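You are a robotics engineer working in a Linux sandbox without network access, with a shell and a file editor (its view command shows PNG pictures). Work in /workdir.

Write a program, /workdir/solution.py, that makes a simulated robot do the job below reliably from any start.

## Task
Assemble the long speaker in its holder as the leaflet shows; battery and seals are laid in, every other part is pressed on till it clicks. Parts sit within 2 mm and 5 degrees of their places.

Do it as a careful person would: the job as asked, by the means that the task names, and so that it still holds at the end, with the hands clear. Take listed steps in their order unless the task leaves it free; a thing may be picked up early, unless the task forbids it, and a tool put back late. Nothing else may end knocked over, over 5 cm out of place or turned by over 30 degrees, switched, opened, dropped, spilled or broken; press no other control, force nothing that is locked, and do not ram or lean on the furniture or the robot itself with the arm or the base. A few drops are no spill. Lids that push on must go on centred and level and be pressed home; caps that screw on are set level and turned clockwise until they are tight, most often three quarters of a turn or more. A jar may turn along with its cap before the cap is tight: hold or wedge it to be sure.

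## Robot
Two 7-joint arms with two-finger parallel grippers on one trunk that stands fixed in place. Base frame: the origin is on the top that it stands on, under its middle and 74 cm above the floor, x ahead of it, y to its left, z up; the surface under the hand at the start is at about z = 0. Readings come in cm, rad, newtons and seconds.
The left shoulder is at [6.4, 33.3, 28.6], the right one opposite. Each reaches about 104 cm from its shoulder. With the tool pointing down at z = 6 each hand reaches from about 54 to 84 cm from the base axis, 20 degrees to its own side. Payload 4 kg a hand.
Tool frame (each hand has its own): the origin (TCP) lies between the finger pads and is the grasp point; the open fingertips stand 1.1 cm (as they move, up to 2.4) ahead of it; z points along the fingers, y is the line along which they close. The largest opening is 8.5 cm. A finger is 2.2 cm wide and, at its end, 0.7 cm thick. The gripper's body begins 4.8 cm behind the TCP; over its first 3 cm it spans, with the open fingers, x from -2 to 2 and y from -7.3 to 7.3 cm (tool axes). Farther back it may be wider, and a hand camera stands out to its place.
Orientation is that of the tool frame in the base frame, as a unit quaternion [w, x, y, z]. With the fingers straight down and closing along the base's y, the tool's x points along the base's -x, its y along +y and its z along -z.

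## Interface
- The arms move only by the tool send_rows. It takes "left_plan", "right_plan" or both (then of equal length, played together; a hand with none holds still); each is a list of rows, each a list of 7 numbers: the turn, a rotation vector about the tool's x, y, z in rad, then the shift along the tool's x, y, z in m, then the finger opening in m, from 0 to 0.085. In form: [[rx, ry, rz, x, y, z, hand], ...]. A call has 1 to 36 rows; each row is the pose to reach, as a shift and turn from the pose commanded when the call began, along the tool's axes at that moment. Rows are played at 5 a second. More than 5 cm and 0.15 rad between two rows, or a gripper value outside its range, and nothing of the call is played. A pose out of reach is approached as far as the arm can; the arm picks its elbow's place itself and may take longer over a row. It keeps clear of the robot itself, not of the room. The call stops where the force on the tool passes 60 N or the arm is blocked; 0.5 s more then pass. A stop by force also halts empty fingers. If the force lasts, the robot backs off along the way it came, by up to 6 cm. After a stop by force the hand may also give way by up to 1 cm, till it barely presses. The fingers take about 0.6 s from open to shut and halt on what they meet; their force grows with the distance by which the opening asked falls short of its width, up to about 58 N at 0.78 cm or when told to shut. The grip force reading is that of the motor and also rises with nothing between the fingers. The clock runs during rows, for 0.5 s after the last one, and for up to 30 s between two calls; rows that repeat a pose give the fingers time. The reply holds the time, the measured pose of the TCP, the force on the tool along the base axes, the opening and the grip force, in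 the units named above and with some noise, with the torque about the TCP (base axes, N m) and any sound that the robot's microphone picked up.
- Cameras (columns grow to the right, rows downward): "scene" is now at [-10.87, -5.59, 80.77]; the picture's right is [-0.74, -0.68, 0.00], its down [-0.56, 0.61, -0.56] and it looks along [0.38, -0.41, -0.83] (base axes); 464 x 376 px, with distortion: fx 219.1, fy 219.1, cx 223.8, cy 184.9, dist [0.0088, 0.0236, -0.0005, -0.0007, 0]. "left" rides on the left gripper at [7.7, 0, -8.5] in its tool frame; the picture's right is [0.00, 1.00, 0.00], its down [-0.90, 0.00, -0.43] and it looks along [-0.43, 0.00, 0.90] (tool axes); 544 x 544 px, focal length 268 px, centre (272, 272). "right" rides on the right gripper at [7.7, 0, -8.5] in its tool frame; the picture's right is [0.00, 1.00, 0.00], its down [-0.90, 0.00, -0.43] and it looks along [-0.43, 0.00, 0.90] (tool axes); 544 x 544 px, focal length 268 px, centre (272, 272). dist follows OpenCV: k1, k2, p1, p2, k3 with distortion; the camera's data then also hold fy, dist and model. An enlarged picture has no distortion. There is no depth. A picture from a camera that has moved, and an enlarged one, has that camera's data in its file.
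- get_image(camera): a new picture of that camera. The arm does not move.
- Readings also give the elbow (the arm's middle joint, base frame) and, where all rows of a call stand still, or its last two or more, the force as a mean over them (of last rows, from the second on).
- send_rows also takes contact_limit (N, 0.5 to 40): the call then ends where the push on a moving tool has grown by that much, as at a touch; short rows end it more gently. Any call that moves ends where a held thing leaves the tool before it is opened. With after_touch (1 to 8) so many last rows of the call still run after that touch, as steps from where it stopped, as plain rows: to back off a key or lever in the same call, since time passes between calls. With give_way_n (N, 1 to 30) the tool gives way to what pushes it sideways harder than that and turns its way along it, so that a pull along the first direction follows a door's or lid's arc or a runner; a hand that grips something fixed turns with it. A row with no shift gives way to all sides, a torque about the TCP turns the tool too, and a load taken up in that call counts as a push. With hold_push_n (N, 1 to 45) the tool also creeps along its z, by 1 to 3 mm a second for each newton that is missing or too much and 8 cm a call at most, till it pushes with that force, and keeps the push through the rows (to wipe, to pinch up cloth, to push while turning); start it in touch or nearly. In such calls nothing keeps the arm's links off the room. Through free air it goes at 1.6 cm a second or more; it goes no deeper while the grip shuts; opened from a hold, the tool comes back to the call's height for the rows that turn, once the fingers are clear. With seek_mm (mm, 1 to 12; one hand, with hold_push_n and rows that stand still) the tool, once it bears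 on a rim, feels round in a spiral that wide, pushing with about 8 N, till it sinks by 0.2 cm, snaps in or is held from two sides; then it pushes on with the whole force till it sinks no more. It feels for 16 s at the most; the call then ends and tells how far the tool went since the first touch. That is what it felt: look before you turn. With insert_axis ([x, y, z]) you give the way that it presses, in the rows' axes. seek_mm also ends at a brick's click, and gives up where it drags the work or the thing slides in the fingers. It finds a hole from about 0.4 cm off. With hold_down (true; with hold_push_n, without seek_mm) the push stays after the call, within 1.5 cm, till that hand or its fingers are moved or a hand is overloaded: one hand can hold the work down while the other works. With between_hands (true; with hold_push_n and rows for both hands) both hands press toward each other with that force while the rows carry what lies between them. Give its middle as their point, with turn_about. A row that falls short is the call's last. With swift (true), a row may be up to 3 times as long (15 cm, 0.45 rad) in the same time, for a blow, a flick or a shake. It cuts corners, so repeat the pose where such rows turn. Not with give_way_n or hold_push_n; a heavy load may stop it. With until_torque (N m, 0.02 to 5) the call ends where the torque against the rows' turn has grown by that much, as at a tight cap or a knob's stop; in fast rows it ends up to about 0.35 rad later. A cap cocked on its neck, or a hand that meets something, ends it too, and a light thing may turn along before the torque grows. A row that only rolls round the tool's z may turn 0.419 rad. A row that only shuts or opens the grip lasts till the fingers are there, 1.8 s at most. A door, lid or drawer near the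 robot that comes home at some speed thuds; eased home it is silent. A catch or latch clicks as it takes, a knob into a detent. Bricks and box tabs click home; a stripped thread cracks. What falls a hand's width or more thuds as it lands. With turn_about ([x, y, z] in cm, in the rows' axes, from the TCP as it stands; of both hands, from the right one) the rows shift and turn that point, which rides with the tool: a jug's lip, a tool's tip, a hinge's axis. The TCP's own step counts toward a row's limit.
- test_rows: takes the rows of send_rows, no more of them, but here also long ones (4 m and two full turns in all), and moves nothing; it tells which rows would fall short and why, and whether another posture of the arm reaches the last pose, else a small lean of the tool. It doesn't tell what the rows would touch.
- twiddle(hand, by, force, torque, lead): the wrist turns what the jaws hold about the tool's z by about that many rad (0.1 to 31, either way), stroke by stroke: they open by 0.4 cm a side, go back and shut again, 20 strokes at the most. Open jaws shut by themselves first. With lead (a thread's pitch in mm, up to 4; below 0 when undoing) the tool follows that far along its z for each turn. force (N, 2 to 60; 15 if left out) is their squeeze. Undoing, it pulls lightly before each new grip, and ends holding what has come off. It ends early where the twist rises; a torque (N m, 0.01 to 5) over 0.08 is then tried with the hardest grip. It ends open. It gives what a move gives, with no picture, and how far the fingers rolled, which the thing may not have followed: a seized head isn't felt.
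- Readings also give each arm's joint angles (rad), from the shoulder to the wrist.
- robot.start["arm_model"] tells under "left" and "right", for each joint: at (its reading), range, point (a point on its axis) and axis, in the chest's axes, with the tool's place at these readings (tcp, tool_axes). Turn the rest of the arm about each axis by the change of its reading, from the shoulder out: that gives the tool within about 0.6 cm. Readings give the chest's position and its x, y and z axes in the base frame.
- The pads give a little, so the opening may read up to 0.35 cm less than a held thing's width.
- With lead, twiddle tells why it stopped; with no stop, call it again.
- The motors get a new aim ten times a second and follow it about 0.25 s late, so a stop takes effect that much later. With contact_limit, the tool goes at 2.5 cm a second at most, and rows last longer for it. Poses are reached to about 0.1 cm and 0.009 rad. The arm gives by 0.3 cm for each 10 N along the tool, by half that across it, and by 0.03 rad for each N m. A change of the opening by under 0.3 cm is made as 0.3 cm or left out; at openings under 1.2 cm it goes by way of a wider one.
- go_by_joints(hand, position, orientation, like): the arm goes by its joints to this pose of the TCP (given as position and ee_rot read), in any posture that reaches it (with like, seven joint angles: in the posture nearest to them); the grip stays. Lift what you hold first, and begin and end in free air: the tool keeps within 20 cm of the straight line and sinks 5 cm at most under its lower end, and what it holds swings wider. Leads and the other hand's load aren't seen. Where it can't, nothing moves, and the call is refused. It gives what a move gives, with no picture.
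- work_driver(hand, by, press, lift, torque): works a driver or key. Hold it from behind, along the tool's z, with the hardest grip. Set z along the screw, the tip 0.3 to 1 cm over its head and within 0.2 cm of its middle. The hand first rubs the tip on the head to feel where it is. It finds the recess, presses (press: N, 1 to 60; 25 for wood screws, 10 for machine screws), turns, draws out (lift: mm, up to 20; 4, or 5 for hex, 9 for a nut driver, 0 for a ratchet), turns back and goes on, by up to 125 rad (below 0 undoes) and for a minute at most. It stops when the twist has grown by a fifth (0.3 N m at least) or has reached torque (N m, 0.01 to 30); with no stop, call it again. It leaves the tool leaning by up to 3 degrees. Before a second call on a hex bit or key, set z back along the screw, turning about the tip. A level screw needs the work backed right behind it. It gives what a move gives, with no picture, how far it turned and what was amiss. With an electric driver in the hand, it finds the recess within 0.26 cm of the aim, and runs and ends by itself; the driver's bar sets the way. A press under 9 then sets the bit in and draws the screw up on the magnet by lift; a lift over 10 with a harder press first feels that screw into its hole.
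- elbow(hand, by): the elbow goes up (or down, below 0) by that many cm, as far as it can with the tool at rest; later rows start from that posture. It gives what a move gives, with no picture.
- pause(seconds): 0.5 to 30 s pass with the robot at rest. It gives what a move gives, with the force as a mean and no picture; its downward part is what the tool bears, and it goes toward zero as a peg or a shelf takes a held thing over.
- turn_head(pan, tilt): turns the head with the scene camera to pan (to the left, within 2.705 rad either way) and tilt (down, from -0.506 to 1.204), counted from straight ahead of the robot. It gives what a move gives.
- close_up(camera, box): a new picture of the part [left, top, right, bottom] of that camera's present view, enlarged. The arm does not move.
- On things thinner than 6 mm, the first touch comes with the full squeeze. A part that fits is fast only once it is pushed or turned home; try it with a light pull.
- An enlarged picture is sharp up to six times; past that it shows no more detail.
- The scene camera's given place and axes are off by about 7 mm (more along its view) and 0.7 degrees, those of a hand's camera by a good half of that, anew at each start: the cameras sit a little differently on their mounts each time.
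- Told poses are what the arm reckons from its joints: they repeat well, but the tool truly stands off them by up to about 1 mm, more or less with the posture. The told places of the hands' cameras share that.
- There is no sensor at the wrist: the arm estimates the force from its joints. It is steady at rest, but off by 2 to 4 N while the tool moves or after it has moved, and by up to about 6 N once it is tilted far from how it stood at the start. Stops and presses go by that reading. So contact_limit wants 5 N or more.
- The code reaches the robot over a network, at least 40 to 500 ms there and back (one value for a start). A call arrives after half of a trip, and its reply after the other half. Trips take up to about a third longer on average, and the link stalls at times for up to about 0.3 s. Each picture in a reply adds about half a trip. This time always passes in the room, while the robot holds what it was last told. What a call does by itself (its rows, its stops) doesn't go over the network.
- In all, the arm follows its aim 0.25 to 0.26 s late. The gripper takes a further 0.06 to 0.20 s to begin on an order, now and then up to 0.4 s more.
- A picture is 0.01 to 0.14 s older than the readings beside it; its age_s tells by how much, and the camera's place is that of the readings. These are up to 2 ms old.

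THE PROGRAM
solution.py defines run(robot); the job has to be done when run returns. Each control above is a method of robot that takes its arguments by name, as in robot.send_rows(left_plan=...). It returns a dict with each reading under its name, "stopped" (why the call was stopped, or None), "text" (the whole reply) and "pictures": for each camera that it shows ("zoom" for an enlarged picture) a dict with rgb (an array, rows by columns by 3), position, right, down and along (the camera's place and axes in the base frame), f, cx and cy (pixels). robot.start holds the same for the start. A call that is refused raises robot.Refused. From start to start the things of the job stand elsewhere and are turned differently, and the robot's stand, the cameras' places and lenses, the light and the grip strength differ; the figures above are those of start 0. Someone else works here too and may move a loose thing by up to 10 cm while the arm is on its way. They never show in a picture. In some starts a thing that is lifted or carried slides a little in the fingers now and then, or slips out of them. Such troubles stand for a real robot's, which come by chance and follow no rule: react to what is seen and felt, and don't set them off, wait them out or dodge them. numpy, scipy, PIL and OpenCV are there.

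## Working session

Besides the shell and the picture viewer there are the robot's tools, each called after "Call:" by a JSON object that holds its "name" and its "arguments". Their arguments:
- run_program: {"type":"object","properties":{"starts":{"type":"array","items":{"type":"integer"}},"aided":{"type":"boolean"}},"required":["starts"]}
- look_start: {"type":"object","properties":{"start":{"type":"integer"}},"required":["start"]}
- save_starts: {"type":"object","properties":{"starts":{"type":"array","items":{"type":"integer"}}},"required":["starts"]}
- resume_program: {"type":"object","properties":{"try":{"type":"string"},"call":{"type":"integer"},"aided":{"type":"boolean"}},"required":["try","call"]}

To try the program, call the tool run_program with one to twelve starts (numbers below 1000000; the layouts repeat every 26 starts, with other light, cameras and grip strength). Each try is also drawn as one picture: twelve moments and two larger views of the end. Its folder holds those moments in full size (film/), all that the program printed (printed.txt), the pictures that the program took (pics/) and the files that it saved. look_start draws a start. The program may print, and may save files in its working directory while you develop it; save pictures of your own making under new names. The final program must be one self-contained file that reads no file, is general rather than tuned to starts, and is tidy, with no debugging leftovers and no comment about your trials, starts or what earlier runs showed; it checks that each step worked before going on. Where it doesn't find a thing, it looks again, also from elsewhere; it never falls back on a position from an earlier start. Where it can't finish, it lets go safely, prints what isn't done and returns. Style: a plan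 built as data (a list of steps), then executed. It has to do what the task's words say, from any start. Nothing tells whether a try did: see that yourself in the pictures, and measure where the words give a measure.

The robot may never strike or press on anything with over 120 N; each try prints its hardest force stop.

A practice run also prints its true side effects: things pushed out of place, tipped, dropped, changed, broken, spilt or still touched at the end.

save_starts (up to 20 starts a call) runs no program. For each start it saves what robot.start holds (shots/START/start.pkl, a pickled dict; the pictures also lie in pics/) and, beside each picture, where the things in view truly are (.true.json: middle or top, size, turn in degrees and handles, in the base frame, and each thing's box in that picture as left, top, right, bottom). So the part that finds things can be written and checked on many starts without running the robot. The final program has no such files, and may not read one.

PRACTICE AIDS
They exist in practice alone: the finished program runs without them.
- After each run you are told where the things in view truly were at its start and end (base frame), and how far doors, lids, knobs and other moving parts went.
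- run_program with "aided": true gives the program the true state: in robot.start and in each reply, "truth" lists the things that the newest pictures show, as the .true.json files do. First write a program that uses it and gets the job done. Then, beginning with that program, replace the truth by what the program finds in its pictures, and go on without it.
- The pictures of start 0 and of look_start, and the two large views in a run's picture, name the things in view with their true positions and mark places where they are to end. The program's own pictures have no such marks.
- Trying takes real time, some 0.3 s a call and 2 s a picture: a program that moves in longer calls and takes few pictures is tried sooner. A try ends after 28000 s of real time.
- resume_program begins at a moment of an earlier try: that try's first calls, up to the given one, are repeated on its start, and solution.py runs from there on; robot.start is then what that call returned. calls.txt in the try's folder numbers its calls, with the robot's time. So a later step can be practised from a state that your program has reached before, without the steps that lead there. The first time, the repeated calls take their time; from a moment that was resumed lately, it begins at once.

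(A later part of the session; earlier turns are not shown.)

```bash
cd /workdir && cat src/a_geom.py src/b_models.py
```

```text
"""Assembles the long speaker in its holder, step by step as the leaflet shows.

Lengths are in cm and angles in rad unless a name says otherwise. A pose is a 4 x 4 matrix.
"""
from copy import copy
from dataclasses import dataclass, field, replace
from functools import cache, cached_property
from itertools import chain, islice, product, takewhile

import cv2
import numpy as np
from scipy import fft
from scipy.spatial.transform import Rotation


# ---------------------------------------------------------------- poses

def turn(axis, angle):
    cos, sin = np.cos(angle), np.sin(angle)
    if axis == "y":
        return np.array([[cos, 0, sin], [0, 1, 0], [-sin, 0, cos]])
    return np.array([[cos, -sin, 0], [sin, cos, 0], [0, 0, 1]])


def pose(position=(0, 0, 0), axes=None):
    result = np.eye(4)
    result[:3, 3] = position
    if axes is not None:
        result[:3, :3] = axes
    return result


def flat_pose(x, y, z, yaw):
    return pose((x, y, z), turn("z", yaw))


def nudge(step):
    """The pose for a step (x, y, z, rotation vector)."""
    return pose(step[:3], Rotation.from_rotvec(step[3:]).as_matrix())


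def step_of(frame):
    return np.r_[frame[:3, 3], Rotation.from_matrix(frame[:3, :3]).as_rotvec()]


def inverse(frame):
    return pose(-frame[:3, :3].T @ frame[:3, 3], frame[:3, :3].T)


def carry(frame, points):
    return np.asarray(points, float) @ frame[:3, :3].T + frame[:3, 3]


def shifted(frame, by):
    return pose(frame[:3, 3] + by, frame[:3, :3])


def at_height(frame, height):
    return pose((*frame[:2, 3], height), frame[:3, :3])


def on_table(frame):
    return flat_pose(*frame[:2, 3], 0, yaw_of(frame))


def yaw_of(frame):
    return np.arctan2(frame[1, 0], frame[0, 0])


def tilt_of(frame):
    return np.arccos(np.clip(frame[2, 2], -1, 1))


def angle_between(first, second):
    return np.linalg.norm(step_of(inverse(first) @ second)[3:])


def turned_about(frame, point, rotation):
    """The frame after a turn, given as a rotation vector, about a point of its own."""
    centre = carry(frame, point)
    return nudge(np.r_[centre, rotation]) @ shifted(frame, -centre)


def facing(direction):
    """Axes whose z points in the direction, and whose y is level."""
    return turn("z", np.arctan2(direction[1], direction[0])) @ turn("y", np.arctan2(np.hypot(*direction[:2]), direction[2]))


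def gap(first, second):
    """The distance between two poses, seen from above."""
    return np.linalg.norm(first[:2, 3] - second[:2, 3])


def unit(vectors):
    return vectors / np.maximum(np.linalg.norm(vectors, axis=-1, keepdims=True), 1e-9)


# ---------------------------------------------------------------- shapes

UP = np.array([0.0, 0.0, 1.0])


@dataclass(frozen=True)
class Block:
    """An upright prism over a rectangle with round corners; holes are blocks taken out of it."""
    x: float
    y: float
    length: float
    width: float
    foot: float
    top: float
    corner: float = 0.0
    bevel: float = 0.0
    holes: tuple = ()
    edges: str = "top foot side"
    colour: str = ""

    def moved(self, x, y, z):
        return replace(self, x=self.x + x, y=self.y + y, foot=self.foot + z, top=self.top + z,
                       holes=tuple(hole.moved(x, y, z) for hole in self.holes))

    @property
    def low(self):
        return np.array([self.x - self.length / 2, self.y - self.width / 2, self.foot])

    @property
    def high(self):
        return np.array([self.x + self.length / 2, self.y + self.width / 2, self.top])

    def outside(self, points):
        """How far points lie outside the outline, seen from above."""
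        a = np.abs(points[..., 0] - self.x) - self.length / 2 + self.corner
        b = np.abs(points[..., 1] - self.y) - self.width / 2 + self.corner
        side = np.hypot(np.maximum(a, 0), np.maximum(b, 0)) + np.minimum(np.maximum(a, b), 0) - self.corner
        for hole in self.holes:
            side = np.maximum(side, -hole.outside(points))
        return side

    def distance(self, points):
        side = self.outside(points)
        level = np.maximum(self.foot - points[..., 2], points[..., 2] - self.top)
        return np.hypot(np.maximum(side, 0), np.maximum(level, 0)) + np.minimum(np.maximum(side, level), 0)

    def hides(self, eye, points, grow=-0.02):
        """Which of the points the block hides from the eye."""
        rays = eye - points + 1e-9
        a, b = (self.low - grow - points) / rays, (self.high + grow - points) / rays
        enter = np.maximum(np.minimum(a, b).max(1), 0.004)
        leave = np.minimum(np.maximum(a, b).min(1), 1.0)
        hidden = enter < leave
        along = enter[hidden, None] + (leave - enter)[hidden, None] * np.linspace(0.01, 0.99, 7)
        inner = points[hidden, None] + along[..., None] * rays[hidden, None]
        hidden[hidden] = (self.outside(inner) < grow).any(1)
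        return hidden

    def outline(self, spacing):
        """Points round the outline, with their outward normals."""
        half = np.array([self.length, self.width]) / 2 - self.corner
        corners = half * np.array([[1, 1], [-1, 1], [-1, -1], [1, -1]])
        points, angles = [], []
        for k in range(4):
            start, end = corners[k - 1], corners[k]
            for t in spread(np.linalg.norm(end - start), spacing):
                points.append(start + (end - start) * t)
                angles.append(k * np.pi / 2)
            for t in spread(self.corner * np.pi / 2, spacing):
                points.append(end)
                angles.append((k + t) * np.pi / 2)
        normals = np.c_[np.cos(angles), np.sin(angles), np.zeros(len(angles))]
        return np.c_[np.reshape(points, (-1, 2)) + (self.x, self.y), normals[:, 2]] + self.corner * normals, normals

    def skin(self, spacing):
        """Points all over the block's surface."""
        heights = np.linspace(self.foot, self.top, int((self.top - self.foot) / spacing) + 2)
        faces = grid(self.low, self.high, (spacing, spacing, 99))
        return np.vstack([faces[self.outside(faces) <= 0], *(self.outline(spacing)[0] + height * UP for height in heights)])

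    def edge_samples(self, spacing, sign=1):
        """Rows of (core point, one face's normal, the other's, radius) along the block's edges."""
        points, normals = self.outline(spacing)
        normals = normals * sign
        rows = []
        for name, level, face in (("top", self.top, UP), ("foot", self.foot, -UP)):
            if name in self.edges:
                core = points + level * UP - self.bevel * (normals + face)
                rows.append(np.c_[core, normals, np.tile(np.r_[face, self.bevel], (len(core), 1))])
        if "side" in self.edges and sign > 0:
            radius, height = max(self.corner, self.bevel), self.top - self.foot - 2 * self.bevel
            for a, b in ((1, 1), (-1, 1), (-1, -1), (1, -1)):
                x, y = self.x + a * (self.length / 2 - radius), self.y + b * (self.width / 2 - radius)
                for t in spread(height, spacing):
                    rows.append([[x, y, self.foot + self.bevel + t * height, a, 0, 0, 0, b, 0, radius]])
        rows += [hole.edge_samples(spacing, -1) for hole in self.holes]
        return np.vstack(rows) if rows else np.zeros((0, 10))


def spread(length, spacing):
    count = int(length / spacing + 0.4321)
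    return (np.arange(count) + 0.5) / max(count, 1)


def grid(low, high, spacing):
    """Points that fill a box up to its sides, no farther apart than the spacing."""
    counts = np.ceil((high - low) / spacing).astype(int) + 1
    return np.stack(np.meshgrid(*map(np.linspace, low, high, counts)), axis=-1).reshape(-1, 3)


def rod(x, y, diameter, foot, top, **rest):
    return Block(x, y, diameter, diameter, foot, top, diameter / 2, **rest)


class Shape:
    """A body made of blocks, with its edges sampled at a spacing."""

    def __init__(self, spacing, *blocks):
        self.spacing, self.blocks = spacing, blocks
        self.samples = np.vstack([block.edge_samples(spacing) for block in blocks])
        self.low, self.high = np.min([block.low for block in blocks], 0), np.max([block.high for block in blocks], 0)
        self.middle = (self.low + self.high) / 2
        self.corners = grid(self.low, self.high, 999)
        self.radius = np.linalg.norm(self.high - self.low) / 2
        self.box = Block(*self.middle[:2], *(self.high - self.low)[:2], self.low[2], self.high[2])

    def distance(self, points):
        return np.min([block.distance(points) for block in self.blocks], axis=0)

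    def hides(self, eye, points, grow=-0.02):
        hidden = self.box.hides(eye, points, max(grow, 0.01))
        if hidden.any():
            hidden[hidden] = np.any([block.hides(eye, points[hidden], grow) for block in self.blocks], axis=0)
        return hidden

    @cached_property
    def hull(self):
        return Shape(50.0, self.box)

    @cached_property
    def sketch(self):
        """The shape with every edge that a picture might show, clear or not."""
        return Shape(self.spacing, *(replace(block, edges="top foot side") for block in self.blocks))

    @cached_property
    def skin(self):
        return np.vstack([block.skin(max(self.radius / 30, 0.14)) for block in self.blocks])

    @cached_property
    def paint(self):
        """For each colour, points on the faces that have it."""
        return {colour: np.vstack([block.skin(self.radius / 12) for block in self.blocks if block.colour == colour])
                for colour in {block.colour for block in self.blocks} - {""}}

    def edges_seen(self, eye):
        """Points and directions of the edges that an eye (in the shape's frame) sees."""
        core, first, second = self.samples[:, :3], self.samples[:, 3:6], self.samples[:, 6:9]
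        radius = self.samples[:, 9]
        sight, along, middle = unit(eye - core), np.cross(first, second), unit(first + second)
        faces = ((first * sight).sum(1) > 0).astype(int) + ((second * sight).sum(1) > 0)
        grazing = unit(np.cross(along, sight))
        grazing *= np.sign((grazing * middle).sum(1, keepdims=True))
        points = core + radius[:, None] * np.where(faces[:, None] == 1, grazing, middle)
        keep = (faces == 1) | (faces == 2) & (radius < 0.13)
        keep[keep] = ~self.hides(eye, points[keep] + 0.02 * sight[keep], -0.02 - self.blocks[0].bevel / 3)
        return points[keep], along[keep]


# ---------------------------------------------------------------- the speaker and its parts

BOTH = (1, -1)
ALONG, ACROSS = 0.0, np.pi / 2


@dataclass(frozen=True)
class Grip:
    """Where the fingers take a part: at (x, y), closing in a direction, on faces between two heights.

    They let go by opening by the slack and sliding along x. A grip that cannot seat the part only moves it. It holds
    as long as the hand's lean is between two angles.
    """
    x: float
    direction: float
    width: float
    low: float
    high: float
    slack: float = 0.5
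    squeeze: float = 0.4
    slide: float = 0.0
    drop: float = 0.0
    seats: bool = True
    y: float = 0.0
    cost: float = 0.0
    leans: tuple = (0.0, 1.0)


def tips(x, opening, height, *directions):
    """Ways to set the fingertips on top of a part."""
    return tuple(Grip(x, direction, opening, height, height + 0.05, slack=0) for direction in directions)


@dataclass(frozen=True, eq=False)
class Kind:
    """A kind of part; it is the same in so many turns about its upright axis, and if reversible upside down too.

    A domed one has the same outline either way up, but a rounded top and a flat underside.
    """
    name: str
    shape: Shape
    turns: int
    grips: tuple
    presses: tuple
    reversible: bool = False
    domed: bool = False


ROUND = 24

FITTINGS = Shape(
    0.08,
    *(Block(x, 0, 0.25, 1.6, 1.2, 1.9, edges="top") for x in (-8.375, -1.625)),
    *(Block(x, 1.3 * side, 0.8, 0.3, 1.2, 1.9, edges="top") for x in (-7.2, -3.6) for side in BOTH),
    *(rod(x, 1.7 * side, 0.8, 1.2, 1.8, edges="top") for x in (1.2, 6.4, 8.4) for side in BOTH))

CAVITY = Block(0, 0, 18.4, 5, 1.2, 4.8, 0.2, edges="top")
THICK_WALLS = Shape(50.0, Block(0, 0, 24, 11, 0, 4.8, holes=(CAVITY,)))

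SHELL = Shape(
    0.12,
    Block(0, 0, 19, 5.6, 0.8, 4.8, 0.5, edges="top", holes=(CAVITY,)),
    Block(0, 0, 19, 5.6, 0.8, 1.2, 0.5, edges=""),
    *FITTINGS.blocks)

HOLDER = Shape(
    0.2,
    Block(0, 0, 23.6, 9.6, 0, 0.8, edges="top"),
    *(Block(6.5 * end, 3.41 * side, 2.95, 1.15, 0.8, 2.6, bevel=0.15, colour="blue") for end in BOTH for side in BOTH),
    *(Block(10.11 * end, 0, 1.15, 2.95, 0.8, 2.6, bevel=0.15, colour="blue") for end in BOTH),
    *(rod(11 * end, 4 * side, size, 0.8, 0.85, edges="") for size in (0.25, 0.75) for end in BOTH for side in BOTH))

SHELL_IN_HOLDER = Shape(0.15, *SHELL.blocks, *HOLDER.blocks)

BATTERY = Kind("battery", Shape(
    0.08,
    Block(0, 0, 6.4, 2.2, 0, 1.6, 0.3, 0.3, colour="blue"),
    *(Block(2.4 * end, 0, 0.002, 2.22, 0.3, 1.3, edges="side") for end in BOTH),
    *(Block(2.4 * end, 0, 0.002, 1.7, 1.5, 1.62, edges="top") for end in BOTH)),
    2, (Grip(2.75, ACROSS, 2.2, 0.8, 1.6, slack=0.1, slide=2.3),
        Grip(0, ACROSS, 2.2, 0.3, 1.4, seats=False), Grip(0, ALONG, 6.4, 0.3, 1.4, seats=False),
        Grip(0, ALONG, 6.4, 0.8, 1.6, seats=False)),
    tips(0, 0, 1.6, ALONG, ACROSS), reversible=True)

CLIP = Kind("clip", Shape(
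    0.05,
    Block(0, 0, 1.4, 2.9, 1.0, 1.3, bevel=0.06, edges="top side", colour="white"),
    Block(0, 0, 1.4, 2.3, 1.0, 1.3, edges="foot"),
    *(Block(0, 1.3 * side, 1.4, 0.3, 0, 1.0, edges="foot side") for side in BOTH)),
    2, (Grip(0, ALONG, 1.4, 0.62, 1.3, drop=0.3), Grip(0, ACROSS, 2.9, 0.5, 1.3, seats=False, cost=1)),
    tips(0, 0, 1.3, ALONG, ACROSS))

BOARD = Kind("board", Shape(
    0.08,
    Block(0, 0, 8.2, 4.4, 0, 0.16, colour="green",
          holes=(rod(-3.6, -1.7, 0.47, 0, 0.16, edges="top"), rod(1.6, 1.7, 0.47, 0, 0.16, edges="top"))),
    Block(-2.7, 0, 1.8, 0.8, 0.16, 0.56),
    *(Block(0.2 + 0.3525 * fin, 0, 0.19, 1.6, 0.16, 1.56, edges="top") for fin in range(-2, 3)),
    *(Block(2.8, y, 1.2, 1.2, 0.16, 0.86, edges="top") for y in (1.1, -1.5)),
    rod(2.8, 1.1, 0.6, 0.86, 4.35, bevel=0.12, edges="top side"),
    rod(2.8, -1.5, 0.6, 0.86, 4.15, bevel=0.12, edges="top side"),
    *(rod(x, y, 0.56, 0.16, 0.86, edges="top") for x, y in ((-1.2, 1.6), (-0.4, 1.7), (0.4, -1.7)))),
    1, (Grip(0.2, ACROSS, 1.6, 0.96, 1.56, slack=0.4), Grip(0.2, ALONG, 1.6, 0.96, 1.56, slack=0.4)),
    tips(0.2, 0, 1.56, ALONG, ACROSS))

MODULE = Kind("module", Shape(
    0.05,
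    Block(0, 0, 2.4, 1.4, 0.4, 0.6, edges="top side", colour="red"),
    Block(0, 0, 2.4, 0.9, 0.4, 0.5, edges="foot"),
    *(Block(0, 0.575 * side, 2.4, 0.25, 0, 0.4, edges="foot side") for side in BOTH),
    Block(0, 0, 1.6, 1.15, 0.6, 1.0, edges="top side")),
    2, (Grip(0, ACROSS, 1.4, 0.03, 0.6), Grip(0, ALONG, 2.4, 0.03, 0.6, seats=False)),
    tips(0, 0, 1.0, ALONG, ACROSS))

BAFFLE = Kind("baffle", Shape(
    0.1,
    Block(0, 0, 19, 5.6, 0.6, 1.0, 0.5, colour="black",
          holes=(*(rod(x, 0, 3.3, 0.6, 1.0, edges="foot") for x in (-6.6, 2.8)), rod(-1.9, 0, 2.85, 0.6, 1.0),
                 *(rod(7.6, y, 0.78, 0.6, 1.0) for y in (1.1, -1.5)))),
    *(rod(x, 0, 3.6, 1.0, 1.35, edges="top", holes=(rod(x, 0, 3.3, 1.0, 1.35, edges="top"),)) for x in (-6.6, 2.8)),
    *(rod(x, 2.3 * side, 0.32, 1.0, 1.7, edges="") for x in (-9, 5.2) for side in BOTH),
    *(Block(0, 2.325 * side, 17, 0.25, 0, 0.6, edges="") for side in BOTH)),
    1, (Grip(0.3, ACROSS, 5.6, 0.45, 1.0, slack=0.8),
        *(Grip(5 * end, ACROSS, 5.6, 0.3, 1.0, seats=False, cost=3) for end in BOTH)),
    tips(0.3, 3.8, 1.0, ACROSS))

SEAL = Kind("seal", Shape(
    0.06,
    rod(0, 0, 4.4, 0, 0.4, colour="orange", holes=(rod(0, 0, 3.7, 0, 0.4),))),
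    ROUND, (Grip(1.88, ALONG, 0.65, -0.06, 0.4, slack=0.7, squeeze=0.65, drop=0.42, leans=(0, 0.1)),
            Grip(2.03, ALONG, 0.65, -0.06, 0.1, slack=0.7, squeeze=0.65, drop=0.42, leans=(0.3, 0.7), cost=2)),
    tips(0, 3.4, 0.4, ALONG), reversible=True)

DRIVER = Kind("driver", Shape(
    0.06,
    rod(0, 0, 4.4, 1.87, 2.37, colour="black"),
    rod(0, 0, 3.22, 2.37, 2.4, edges="top", holes=(rod(0, 0, 2.5, 2.36, 2.38, edges="top"),)),
    rod(0, 0, 1.0, 2.37, 2.45, edges="", colour="copper"),
    rod(0, 0, 3.2, 1.6, 1.87, edges="foot"),
    rod(0, 0, 2.7, 1.3, 1.6, edges=""),
    rod(0, 0, 2.2, 0, 1.3, edges="foot side")),
    ROUND, (Grip(0, ALONG, 4.4, 1.75, 2.37),), tips(0, 3.3, 2.37, ALONG))

DISC = Kind("bass disc", Shape(
    0.06,
    rod(0, 0, 3.6, 0.5, 0.9, colour="black"),
    rod(0, 0, 2.2, 0.9, 1.6, bevel=0.08, edges="top side"),
    rod(0, 0, 2.75, 0, 0.5)),
    ROUND, (Grip(0, ALONG, 2.2, 1.0, 1.55),), tips(0, 0, 1.6, ALONG))

BUTTON = Kind("button", Shape(0.04, rod(0, 0, 1.4, 0, 1.1, bevel=0.08, colour="orange")),
              ROUND, (Grip(0, ALONG, 1.4, 0.25, 1.05),), tips(0, 0, 1.1, ALONG), domed=True)

KNOB = Kind("knob", Shape(0.05, rod(0, 0, 1.97, 0, 1.5, bevel=0.1, colour="black")),
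            ROUND, (Grip(0, ALONG, 2.0, 0.4, 1.45),), tips(0, 0, 1.5, ALONG), domed=True)

GRILLE = Kind("grille", Shape(
    0.1,
    Block(0, 0, 15.2, 5.6, 0, 1.6, 0.5, colour="white", holes=(Block(0, 0, 14.36, 4.76, 1.5, 1.6, edges="top"),)),
    Block(0, 0, 14.36, 4.76, 1.3, 1.5, edges="", colour="black")),
    2, (Grip(0, ACROSS, 5.6, 0.4, 1.6, slack=0.8),
        *(Grip(x, ACROSS, 5.6, 0.3, 1.6, seats=False, cost=3) for x in (3, 5.8))),
    tips(0, 4.4, 1.6, ACROSS))

KINDS = GRILLE, BAFFLE, BOARD, BATTERY, SEAL, DRIVER, DISC, MODULE, BUTTON, KNOB, CLIP


# ---------------------------------------------------------------- the gripper

WIDE_OPEN = 8.5
DOWN = np.diag([-1.0, 1.0, -1.0])
MOUNT = pose((7.7, 0, -8.44), Rotation.from_euler("zy", (np.pi / 2, -0.4459)).as_matrix())


def tip_ahead(opening):
    """How far the fingertips stand ahead of the tool's origin."""
    return np.sqrt(33.05 - (opening / 2 - 0.57) ** 2) - 3.3


@cache
def gripper_shape(opening):
    """What the gripper hides from its own camera."""
    half, tip = opening / 2, tip_ahead(opening)
    fingers = [Block(0, side * (half + inner + thick / 2), wide, thick, tip - foot, tip - top, edges="")
               for side in BOTH
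               for wide, inner, thick, top, foot in ((2.2, 0, 0.7, 0, 3.8), (1.5, 0.7, 0.7, 0.6, 3.8),
                                                     (2.8, 0.1, 3.4, 3.7, 6.5), (4.0, -0.3, 4.5, 5.5, 9.0))]
    return Shape(1.0, *fingers, Block(0, 0, 2.4, 8, -12, -4.8, edges=""), rod(0, 0, 7.6, -12, -7.2, edges=""))


@cache
def gripper_balls(opening):
    """Balls (x, y, z, radius) in the tool's frame that cover the hand and keep it clear of things."""
    half, tip = opening / 2, tip_ahead(opening)
    pads = [(x, y, back, 0) for x in np.linspace(-1.1, 1.1, 5) for y in (0.12, 0.72) for back in (0, 0.5, 1.2, 2.0, 3.0)]
    carriers = [(x, 1.33, back, 0) for x in (-0.75, 0, 0.75) for back in (1.0, 1.7, 2.4, 3.1, 3.7)]
    knuckles = [(x, y, back, radius) for x in (-0.5, 0.5)
                for y, back, radius in ((1.2, 4.7, 0.9), (2.3, 5.3, 1.1), (2.0, 7.0, 1.8), (1.5, 9.0, 2.0))]
    fingers = [(x, side * (half + y), tip - back, radius) for x, y, back, radius in pads + carriers + knuckles
               for side in BOTH]
    body = [(0, 0, -7.3, 2.6), (0, 4.6, -9.5, 2.6), (0, -4.6, -9.5, 2.6), (8.2, 0, -9.8, 3.6), (5, 0, -12.5, 3.0),
            *((0, 0, -z, 4.8) for z in (12, 16, 20, 24, 28, 31))]
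    return np.array(fingers + body)


class FingerEdges:
    """Edges of the wide open gripper that its own camera sees."""
    LINES = (((1.1, 4.88, -2.5), (1.1, 4.88, 0.4)), ((1.1, 4.39, -2.5), (1.1, 4.39, 0.4)),
             ((-1.1, 4.25, -2.4), (-1.1, 4.25, 0.4)), ((1.1, 4.45, -2.62), (1.1, 4.8, -2.62)),
             ((0.95, 4.4, 0.94), (0.95, 4.8, 0.94)), ((1.13, 0.85, -4.87), (1.13, 1.4, -4.87)),
             ((1.13, 0.1, -5.045), (1.13, 0.7, -4.895)))

    def __init__(self):
        ends = np.array([np.multiply(line, (1, side, 1)) for line in self.LINES for side in BOTH])
        share = np.linspace(0, 1, 16)[:, None, None]
        self.points = (ends[:, 0] * (1 - share) + ends[:, 1] * share).reshape(-1, 3)
        self.directions = np.tile(unit(ends[:, 1] - ends[:, 0]), (len(share), 1))

    def edges_seen(self, eye):
        return self.points, self.directions
```

```bash
cd /workdir && cat src/c_vision.py src/d_arms.py
```

```text
# ---------------------------------------------------------------- fitting shapes to pictures

def camera_pose(picture):
    left, _, right = np.linalg.svd(np.c_[picture["right"], picture["down"], picture["along"]])
    return pose(picture["position"], left @ right)


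class View:
    """A picture with its camera's pose, and the known (shape, frame) pairs that may hide things in it."""

    def __init__(self, picture, camera, known=()):
        self.rgb, self.camera, self.known, self.mask = picture["rgb"], camera, list(known), None
        self.eye, self.size = camera[:3, 3], np.array(self.rgb.shape[1::-1])
        self.focal, self.centre = picture["f"], np.array([picture["cx"], picture["cy"]]) - 0.5
        self.tone = np.log(cv2.GaussianBlur(self.rgb.astype(np.float32), (0, 0), 0.8) + 20)

    def among(self, things):
        """The same view with more things known."""
        view = copy(self)
        view.known, view.mask = self.known + list(things), None
        return view

    def depth(self, points):
        return np.maximum((points - self.eye) @ self.camera[:3, 2], 1e-3)

    def project(self, points):
        return self.centre + self.focal * ((points - self.eye) @ self.camera[:3, :2]) / self.depth(points)[..., None]

    def shows(self, points):
        pixels = self.project(points)
        seen = ((pixels > 4) & (pixels < self.size - 5)).all(1)
        for shape, frame in self.known:
            back = inverse(frame)
            seen[seen] = ~shape.hides(carry(back, self.eye), carry(back, points[seen]), 0.06)
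        return seen

    def edges(self, shape, frame):
        """The shape's visible edge points, their pixels and the edges' normals in the picture."""
        points, directions = shape.edges_seen(carry(inverse(frame), self.eye))
        points, directions = carry(frame, points), directions @ frame[:3, :3].T
        seen = self.shows(points)
        points, pixels = points[seen], self.project(points[seen])
        tangents = unit(self.project(points + 1e-3 * directions[seen]) - pixels)
        return points, pixels, tangents[:, ::-1] * (-1, 1)

    def unexplained(self, pixels):
        """Which of the pixels are away from the edges of the known things."""
        if self.mask is None:
            self.mask = np.ones(self.tone.shape[:2], np.float32)
            for shape, frame in self.known:
                points = carry(frame, shape.sketch.edges_seen(carry(inverse(frame), self.eye))[0])
                points = points[self.shows(points + 0.2 * unit(self.eye - points))]
                for pixel, depth in zip(np.rint(self.project(points)).astype(int).tolist(), self.depth(points)):
                    cv2.circle(self.mask, pixel, round(0.16 * self.focal / depth), 0, -1)
        return sample(self.mask, pixels) > 0.5

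    def support(self, shape, frame):
        """The normals of the shape's unexplained edge points, how well each is borne out, and their share of all."""
        points, pixels, normals = self.edges(shape, frame)
        fresh = self.unexplained(pixels[None])[0] if len(points) else []
        if sum(fresh) < 6:
            return np.zeros((0, 2)), np.zeros(0), 0.0
        weights = self.nearest_edges(pixels[fresh], normals[fresh], max(0.02 * self.focal / np.median(self.depth(points)), 1))[1]
        return normals[fresh], 3 * weights / (1 + 2 * weights), sum(fresh) / len(shape.edges_seen(carry(inverse(frame), self.eye))[0])

    def evidence(self, shape, frame):
        """How much of the shape the unexplained edges bear out, from 0 to 1, in the direction where that is least."""
        normals, weights, share = self.support(shape, frame)
        expected = normals.T @ normals + 0.03 * max(len(normals), 1) * np.eye(2)
        return np.linalg.eigvals(np.linalg.solve(expected, (normals.T * weights) @ normals)).real.min() * min(share / 0.6, 1)

    def spot_behind(self, pixel):
        """Where the line of sight through a pixel meets the table or a known thing."""
        ray = self.camera[:3, :3] @ np.r_[(pixel - self.centre) / self.focal, 1]
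        points = np.linspace(self.eye, self.eye + ray * self.eye[2] / max(-ray[2], 0.2), 200)[10:]
        inside = np.any([shape.distance(carry(inverse(frame), points)) < 0.2 for shape, frame in self.known], axis=0)
        return points[inside.argmax() if inside.any() else -1]

    def apart(self, shape, first, second):
        """How far apart the shape looks in two frames."""
        points = [carry(frame, shape.corners) for frame in (first, second)]
        pixels = np.linalg.norm(self.project(points[0]) - self.project(points[1]), axis=1)
        return (pixels * self.depth(points[0])).mean() / self.focal

    def nearest_edges(self, pixels, normals, reach):
        """For each pixel, the way along its normal to the likeliest edge, and that edge's weight."""
        span = int(3 * reach) + 3
        steps = np.arange(-span, span + 0.1, 0.5)
        line = pixels[:, None] + steps[:, None] * normals[:, None]
        aside = normals[:, None, ::-1] * (-1, 1)
        profile = np.mean([sample(self.tone, line + k * aside) for k in range(-2, 3)], axis=0)
        slope, steps = np.linalg.norm(profile[:, 4:] - profile[:, :-4], axis=2) / 2, steps[3:-3]
        before, here, after = slope[:, :-2], slope[:, 1:-1], slope[:, 2:]
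        weight = (here >= before) * (here > after) * (here > 0.012) * here / (here + 0.06)
        weight = weight * np.exp(-steps ** 2 / (2 * reach ** 2))
        best = np.arange(len(pixels)), weight.argmax(1)
        bend = np.minimum(before[best] - 2 * here[best] + after[best], -1e-9)
        return steps[best[1]] + 0.5 * np.clip(0.5 * (before[best] - after[best]) / bend, -1, 1), weight[best]

    def agreement(self, shape, frame, pivot, steps, grain):
        """How well the shape's edges lie along those in the picture after each of the pivot's steps."""
        points, _, normals = self.edges(shape, frame)
        if len(points) < 3:
            return np.zeros(len(steps))
        few = slice(None, None, len(points) // 160 + 1)
        local, blur = carry(inverse(pivot), points[few]), grain * self.focal / np.median(self.depth(points))
        moved = carry(pivot, local @ Rotation.from_rotvec(steps[:, 3:]).as_matrix().transpose(0, 2, 1) + steps[:, None, :3])
        pixels = self.project(moved).clip(0, self.size - 1)
        low, high = np.maximum(pixels.min((0, 1)) - 8, 0).astype(int), (pixels.max((0, 1)) + 8).astype(int)
        field = cv2.GaussianBlur(edge_field(self.tone[low[1]:high[1], low[0]:high[0]]), (0, 0), max(blur, 0.5))
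        return (sample(field, pixels - low) * doubled(normals[few])).sum(2).mean(1)


def sample(image, pixels):
    return cv2.remap(image, pixels.astype(np.float32), None, cv2.INTER_LINEAR, borderMode=cv2.BORDER_REPLICATE)


def doubled(directions):
    """Directions in a plane with their angles doubled, so that opposite ones are the same."""
    x, y = directions[..., 0], directions[..., 1]
    return np.stack([x * x - y * y, 2 * x * y], axis=-1)


def edge_field(tone):
    """For each pixel, the doubled normal of the edge through it, as long as the edge is clear (up to 1)."""
    slopes = np.stack([cv2.Sobel(tone, cv2.CV_32F, *order, scale=1 / 8) for order in ((1, 0), (0, 1))], axis=-1)
    strength = np.sqrt((slopes ** 2).sum((2, 3)))
    return doubled(slopes).sum(2) / (strength * (strength + 0.08) + 1e-9)[..., None]


@dataclass
class Fit:
    frame: np.ndarray
    match: float


SCATTER = np.random.default_rng(0).normal(size=(5000, 6))


def find(views, shape, frame, leeway, pivot=None, grain=0.06):
    """The best fit from the frame itself and from the likeliest of many poses round it."""
    pivot = frame if pivot is None else pivot
    steps, starts = SCATTER * leeway, [np.zeros(6)]
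    scores = sum(view.agreement(shape, frame, pivot, steps, grain) for view in views)
    for _ in range(3):
        starts.append(steps[scores.argmax()])
        scores[np.linalg.norm((steps - starts[-1]) * (1, 1, 1, 3, 3, 3), axis=1) < 3 * grain] = -1
    return max((fit(views, shape, frame, leeway, pivot, 2 * grain, start) for start in starts), key=lambda found: found.match)


def fit(views, shape, frame, leeway, pivot=None, reach=0.15, step=(0, 0, 0, 0, 0, 0)):
    """Moves the frame, beginning with the step, till the shape's edges lie on those in the views.

    The leeway tells how far it is likely to move along and about the pivot's axes.
    """
    pivot = frame if pivot is None else pivot
    held, stiffness = inverse(pivot) @ frame, np.diag(1 / np.maximum(leeway, 1e-5) ** 2)
    step, match = np.array(step, float), 0.0
    for width in np.geomspace(reach, 0.02, 5).tolist() + [0.02]:
        now = pivot @ nudge(step)
        rows = np.vstack([edge_rows(view, shape, now @ held, now, width) for view in views])
        if len(rows) < 12:
            return Fit(frame, 0.0)
        slopes, gaps, scales, weights = rows[:, :6], rows[:, 6], rows[:, 7], rows[:, 8]
        change = np.zeros(6)
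        for _ in range(4):
            trust = weights / (1 + ((gaps - slopes @ change) / scales) ** 2) * 40 / len(rows) / (scales / 2) ** 2
            change = np.linalg.solve((slopes.T * trust) @ slopes + stiffness, (slopes.T * trust) @ gaps - stiffness @ step)
        step, match = step + change, weights.mean()
    return Fit(pivot @ nudge(step) @ held, match)


def edge_rows(view, shape, frame, pivot, width):
    """For each edge point: its slopes by a step of the pivot, its gap, the gap's scale and a weight."""
    points, pixels, normals = view.edges(shape, frame)
    if len(points) < 3:
        return np.zeros((0, 9))
    pixel_size = view.depth(points) / view.focal
    reach = max(width / np.median(pixel_size), 1.0)
    gaps, weights = view.nearest_edges(pixels, normals, reach)
    outward = ((pixels - view.centre) * normals).sum(1) / view.focal
    slopes = np.c_[normals, -outward] @ view.camera[:3, :3].T @ pivot[:3, :3]
    return np.c_[slopes, np.cross(carry(inverse(pivot), points), slopes), gaps * pixel_size, reach * pixel_size, weights]


# ---------------------------------------------------------------- the arms

UPPER_ARM, FOREARM, WRIST_TO_TOOL = 42.08, 31.43, 30.95
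SHOULDER = {"left": np.array([6.0, 33.0, 28.58]), "right": np.array([6.0, -33.0, 28.58])}
JOINT_SIGNS = {"left": np.array([-1, 1, 1, 1, 1, 1, 1]), "right": np.array([1, 1, -1, 1, -1, 1, -1])}
JOINT_LOW = np.array([-2.6, -0.25, 0, 0.3, -2.0, 0.2, -np.pi])
JOINT_HIGH = np.array([2.6, 1.6, 0, 2.5, 2.0, 1.95, np.pi])
HALF_TURN = np.diag([-1.0, -1.0, 1.0])
GIVE = np.array([0.015, 0.015, 0.03])


class Trouble(Exception):
    """A step did not go as it should."""


class OutOfReach(Trouble):
    """The arm could not follow a move in the posture that it had."""


def joints_for(side, tool):
    """The joint angles for a tool pose, with the elbow up; the arm is stretched where the pose is too far."""
    wrist = tool[:3, 3] - WRIST_TO_TOOL * tool[:3, 2] - SHOULDER[side]
    bend = np.clip((wrist @ wrist - UPPER_ARM ** 2 - FOREARM ** 2) / (2 * UPPER_ARM * FOREARM), -1, 1)
    elbow, swing = np.arccos(bend), np.arctan2(wrist[1], wrist[0])
    lift = np.arctan2(np.hypot(*wrist[:2]), wrist[2]) - np.arctan2(FOREARM * np.sin(elbow), UPPER_ARM + FOREARM * bend)
    rest = (turn("z", swing) @ turn("y", lift + elbow)).T @ tool[:3, :3] @ HALF_TURN
    return np.array([swing, lift, 0, elbow, np.arctan2(rest[1, 2], rest[0, 2]), np.arccos(np.clip(rest[2, 2], -1, 1)),
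                     np.arctan2(rest[2, 1], -rest[2, 0])])


def tool_at(side, joints):
    swing, lift, _, elbow = joints[:4]
    upper, fore = turn("z", swing) @ turn("y", lift), turn("z", swing) @ turn("y", lift + elbow)
    axes = fore @ turn("z", joints[4]) @ turn("y", joints[5]) @ turn("z", joints[6]) @ HALF_TURN
    return pose(SHOULDER[side] + UPPER_ARM * upper[:, 2] + FOREARM * fore[:, 2] + WRIST_TO_TOOL * axes[:, 2], axes)


def arm_balls(side, joints):
    """Balls that cover the upper arm and the forearm."""
    swing = turn("z", joints[0])
    elbow = SHOULDER[side] + UPPER_ARM * swing @ turn("y", joints[1])[:, 2]
    wrist = elbow + FOREARM * swing @ turn("y", joints[1] + joints[3])[:, 2]
    centres = np.vstack([np.linspace(SHOULDER[side], elbow, 6)[2:], np.linspace(elbow, wrist, 5)[1:]])
    return np.c_[centres, np.full(len(centres), 6.0)]


def reaches(side, tool, count=7):
    joints = joints_for(side, tool)
    return ((JOINT_LOW <= joints) & (joints <= JOINT_HIGH))[:count].all()


def between(start, end, stride, swing=0.12):
    """Poses along the straight way from start to end, the end among them."""
    step = step_of(inverse(start) @ end)
    count = int(max(np.linalg.norm(step[:3]) / stride, np.linalg.norm(step[3:]) / swing)) + 1
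    return [start @ nudge(step * (k + 1) / count) for k in range(count)]


class Hand:
    """One arm with its gripper and camera; held is the pose, in the tool's frame, of the part that it holds."""

    def __init__(self, robot, side):
        self.robot, self.side = robot, side
        self.mount_error, self.offset = None, np.zeros(3)
        self.opening, self.clicks = WIDE_OPEN, 0
        self.part, self.held = None, None
        self.read(robot.start)
        self.aim = self.reading

    @property
    def pose(self):
        return shifted(self.reading, self.offset)

    def read(self, reply):
        axes = Rotation.from_quat(np.roll(reply[self.side + "_ee_rot"], -1)).as_matrix()
        self.reading = pose(reply[self.side + "_position"], axes)
        self.force = np.array(reply[self.side + "_wrist_force"])
        self.width = reply[self.side + "_width"]
        self.joints = reply[self.side + "_joint angles"] * JOINT_SIGNS[self.side]
        self.stopped = reply["stopped"]
        self.listen(reply)

    def listen(self, reply):
        self.clicks += "snap" in (reply.get("heard") or "")

    def feel_part(self):
        """Keeps track of the held part, and notices its loss."""
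        if self.part:
            self.part.frame = self.pose @ self.held
            if self.width < self.opening + 0.12 or "left the tool" in (self.stopped or ""):
                self.part.lost, self.part = True, None
                raise Trouble("it is not between the fingers")

    def play(self, poses, loaded=False, **options):
        """Sends the tool through the poses in one call; tells why it was stopped, if it was."""
        goals = [shifted(goal, -self.offset) for goal in poses]
        steps = [step_of(inverse(self.aim) @ goal) for goal in goals]
        rows = [[*step[3:].tolist(), *(step[:3] / 100).tolist(), self.opening / 100] for step in steps]
        try:
            self.read(self.robot.send_rows(**{self.side + "_plan": rows}, **options))
        except self.robot.Refused as refusal:
            raise Trouble(f"a move of the {self.side} hand was refused: {refusal}") from None
        lag = self.reading[:3, 3] - goals[-1][:3, 3]
        if loaded and not self.stopped:
            self.aim = goals[-1]
        elif self.stopped or np.linalg.norm(lag) > 0.4:
            self.aim = shifted(self.reading, -GIVE * self.force)
        elif np.linalg.norm(self.force) < 5:
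            self.aim = shifted(pose(goals[-1][:3, 3], self.reading[:3, :3]), 0.35 * lag)
        else:
            self.aim = goals[-1]
        self.feel_part()
        return self.stopped

    def follow(self, waypoints, stride=3.0, **options):
        """Sends the tool along straight lines; a repeated waypoint is a rest."""
        poses = [shifted(self.aim, self.offset)]
        for waypoint in waypoints:
            poses += between(poses[-1], waypoint, stride)
        for chunk in (poses[first:first + 22] for first in range(1, len(poses), 22)):
            if self.play(chunk, **options) or np.linalg.norm(self.pose[:3, 3] - chunk[-1][:3, 3]) > 0.8:
                return self.stopped or "it fell short"
        return None

    def go(self, *waypoints, stride=3.0, **options):
        """A move that has to arrive."""
        stopped = self.follow([*waypoints, waypoints[-1]], stride, **options)
        if stopped:
            raise (Trouble if self.stopped else OutOfReach)(f"the {self.side} hand did not arrive: {stopped}")

    def swing_to(self, joints):
        """Goes by the joints, which also puts the elbow up; tells whether the arm was willing to."""
        goal = tool_at(self.side, joints)
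        orientation = np.roll(Rotation.from_matrix(goal[:3, :3]).as_quat(), 1).tolist()
        try:
            self.read(self.robot.go_by_joints(hand=self.side, position=goal[:3, 3].tolist(), orientation=orientation,
                                              like=(joints * JOINT_SIGNS[self.side]).tolist()))
        except self.robot.Refused:
            return False
        self.aim = self.reading if self.stopped else pose(goal[:3, 3], self.reading[:3, :3])
        self.feel_part()
        if self.stopped:
            raise Trouble(f"the {self.side} hand did not arrive: {self.stopped}")
        return True

    def lift_elbow(self):
        """Puts the elbow up again where it has drifted aside."""
        if abs(self.joints[2]) > 0.5:
            try:
                self.read(self.robot.elbow(hand=self.side, by=15))
            except self.robot.Refused:
                return
            self.feel_part()

    def winding(self):
        """The whole turns that the last joint has made."""
        return 2 * np.pi * round((self.joints[6] - joints_for(self.side, self.pose)[6]) / (2 * np.pi))

    def rise(self, height, stride=1.5):
        self.go(shifted(self.pose, height * UP), stride=stride)

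    def press(self, force, depth):
        """Presses straight down till a click, the force or the depth is reached, and lets up again."""
        start, rest, clicks = self.pose, self.force.clip(-2, 2), self.clicks
        lead, give = np.zeros(3), 0.035
        for _ in range(8):
            missing = force * UP + rest - self.force
            if self.clicks > clicks or missing[2] < 3 or start[2, 3] - self.pose[2, 3] > depth:
                break
            lead -= missing.clip(-14, 14) * (0.015, 0.015, 0.9 * give)
            if self.play([shifted(start, lead)] * 2, loaded=True):
                break
            give = np.clip((self.pose[2, 3] - start[2, 3] - lead[2]) / max(self.force[2] - rest[2], 3), 0.03, 0.1)
        self.play([at_height(start, self.pose[2, 3] + 0.05)] * 2)

    def set_opening(self, opening):
        self.opening = float(np.clip(opening, 0, WIDE_OPEN))
        self.play([shifted(self.aim, self.offset)] * 2)

    def picture(self, box):
        reply = self.robot.close_up(camera=self.side, box=[float(edge) for edge in box])
        self.listen(reply)
        return reply["pictures"]["zoom"]

    def box_round(self, points):
        """The square part of the camera's view that holds the points."""
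        seen = carry(inverse(self.pose @ MOUNT @ self.mount_error), points)
        pixels = np.clip(272 + 267.9 * seen[:, :2] / np.maximum(seen[:, 2:], 1), 0, 544)
        half = np.clip(np.ptp(pixels, axis=0).max() / 2 + 8, 46, 272)
        middle = np.clip((pixels.min(0) + pixels.max(0)) / 2, half, 544 - half)
        return np.r_[middle - half, middle + half]

    def view_of(self, picture):
        camera = camera_pose(picture)
        tool = camera @ inverse(MOUNT)
        self.offset = tool[:3, 3] - self.reading[:3, 3]
        return View(picture, camera @ self.mount_error, [(gripper_shape(round(self.width, 1)), tool)])

    def look_at(self, shape, frame, margin, things=()):
        """An enlarged view of a shape and of a margin round it."""
        points = carry(frame, shape.corners + margin * np.sign(shape.corners - shape.middle) * (1, 1, 0))
        return self.view_of(self.picture(self.box_round(points))).among(things)

    def look_round(self):
        """The camera's whole view, put together from four enlarged pictures."""
        tiles = [[self.picture((x, y, x + 272, y + 272)) for x in (0, 272)] for y in (0, 272)]
        whole = np.vstack([np.hstack([tile["rgb"] for tile in row]) for row in tiles])
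        return self.view_of({**tiles[0][0], "rgb": whole})

    def calibrate(self):
        """Finds how the camera really sits, from the edges of the open fingers."""
        boxes = ((40, 270, 230, 460), (314, 270, 504, 460), (182, 364, 362, 544))
        views = [View(self.picture(box), MOUNT) for box in boxes]
        rough = find(views, FingerEdges(), np.eye(4), (0.45, 0.45, 0.7, 0.004, 0.004, 0.005), MOUNT, 0.1).frame
        best = find(views, FingerEdges(), rough, (0.15, 0.15, 0.2, 0.006, 0.006, 0.006), rough @ MOUNT, 0.05)
        if best.match < 0.6:
            raise Trouble(f"the {self.side} camera does not see its fingers well")
        self.mount_error = inverse(best.frame @ MOUNT) @ MOUNT
```

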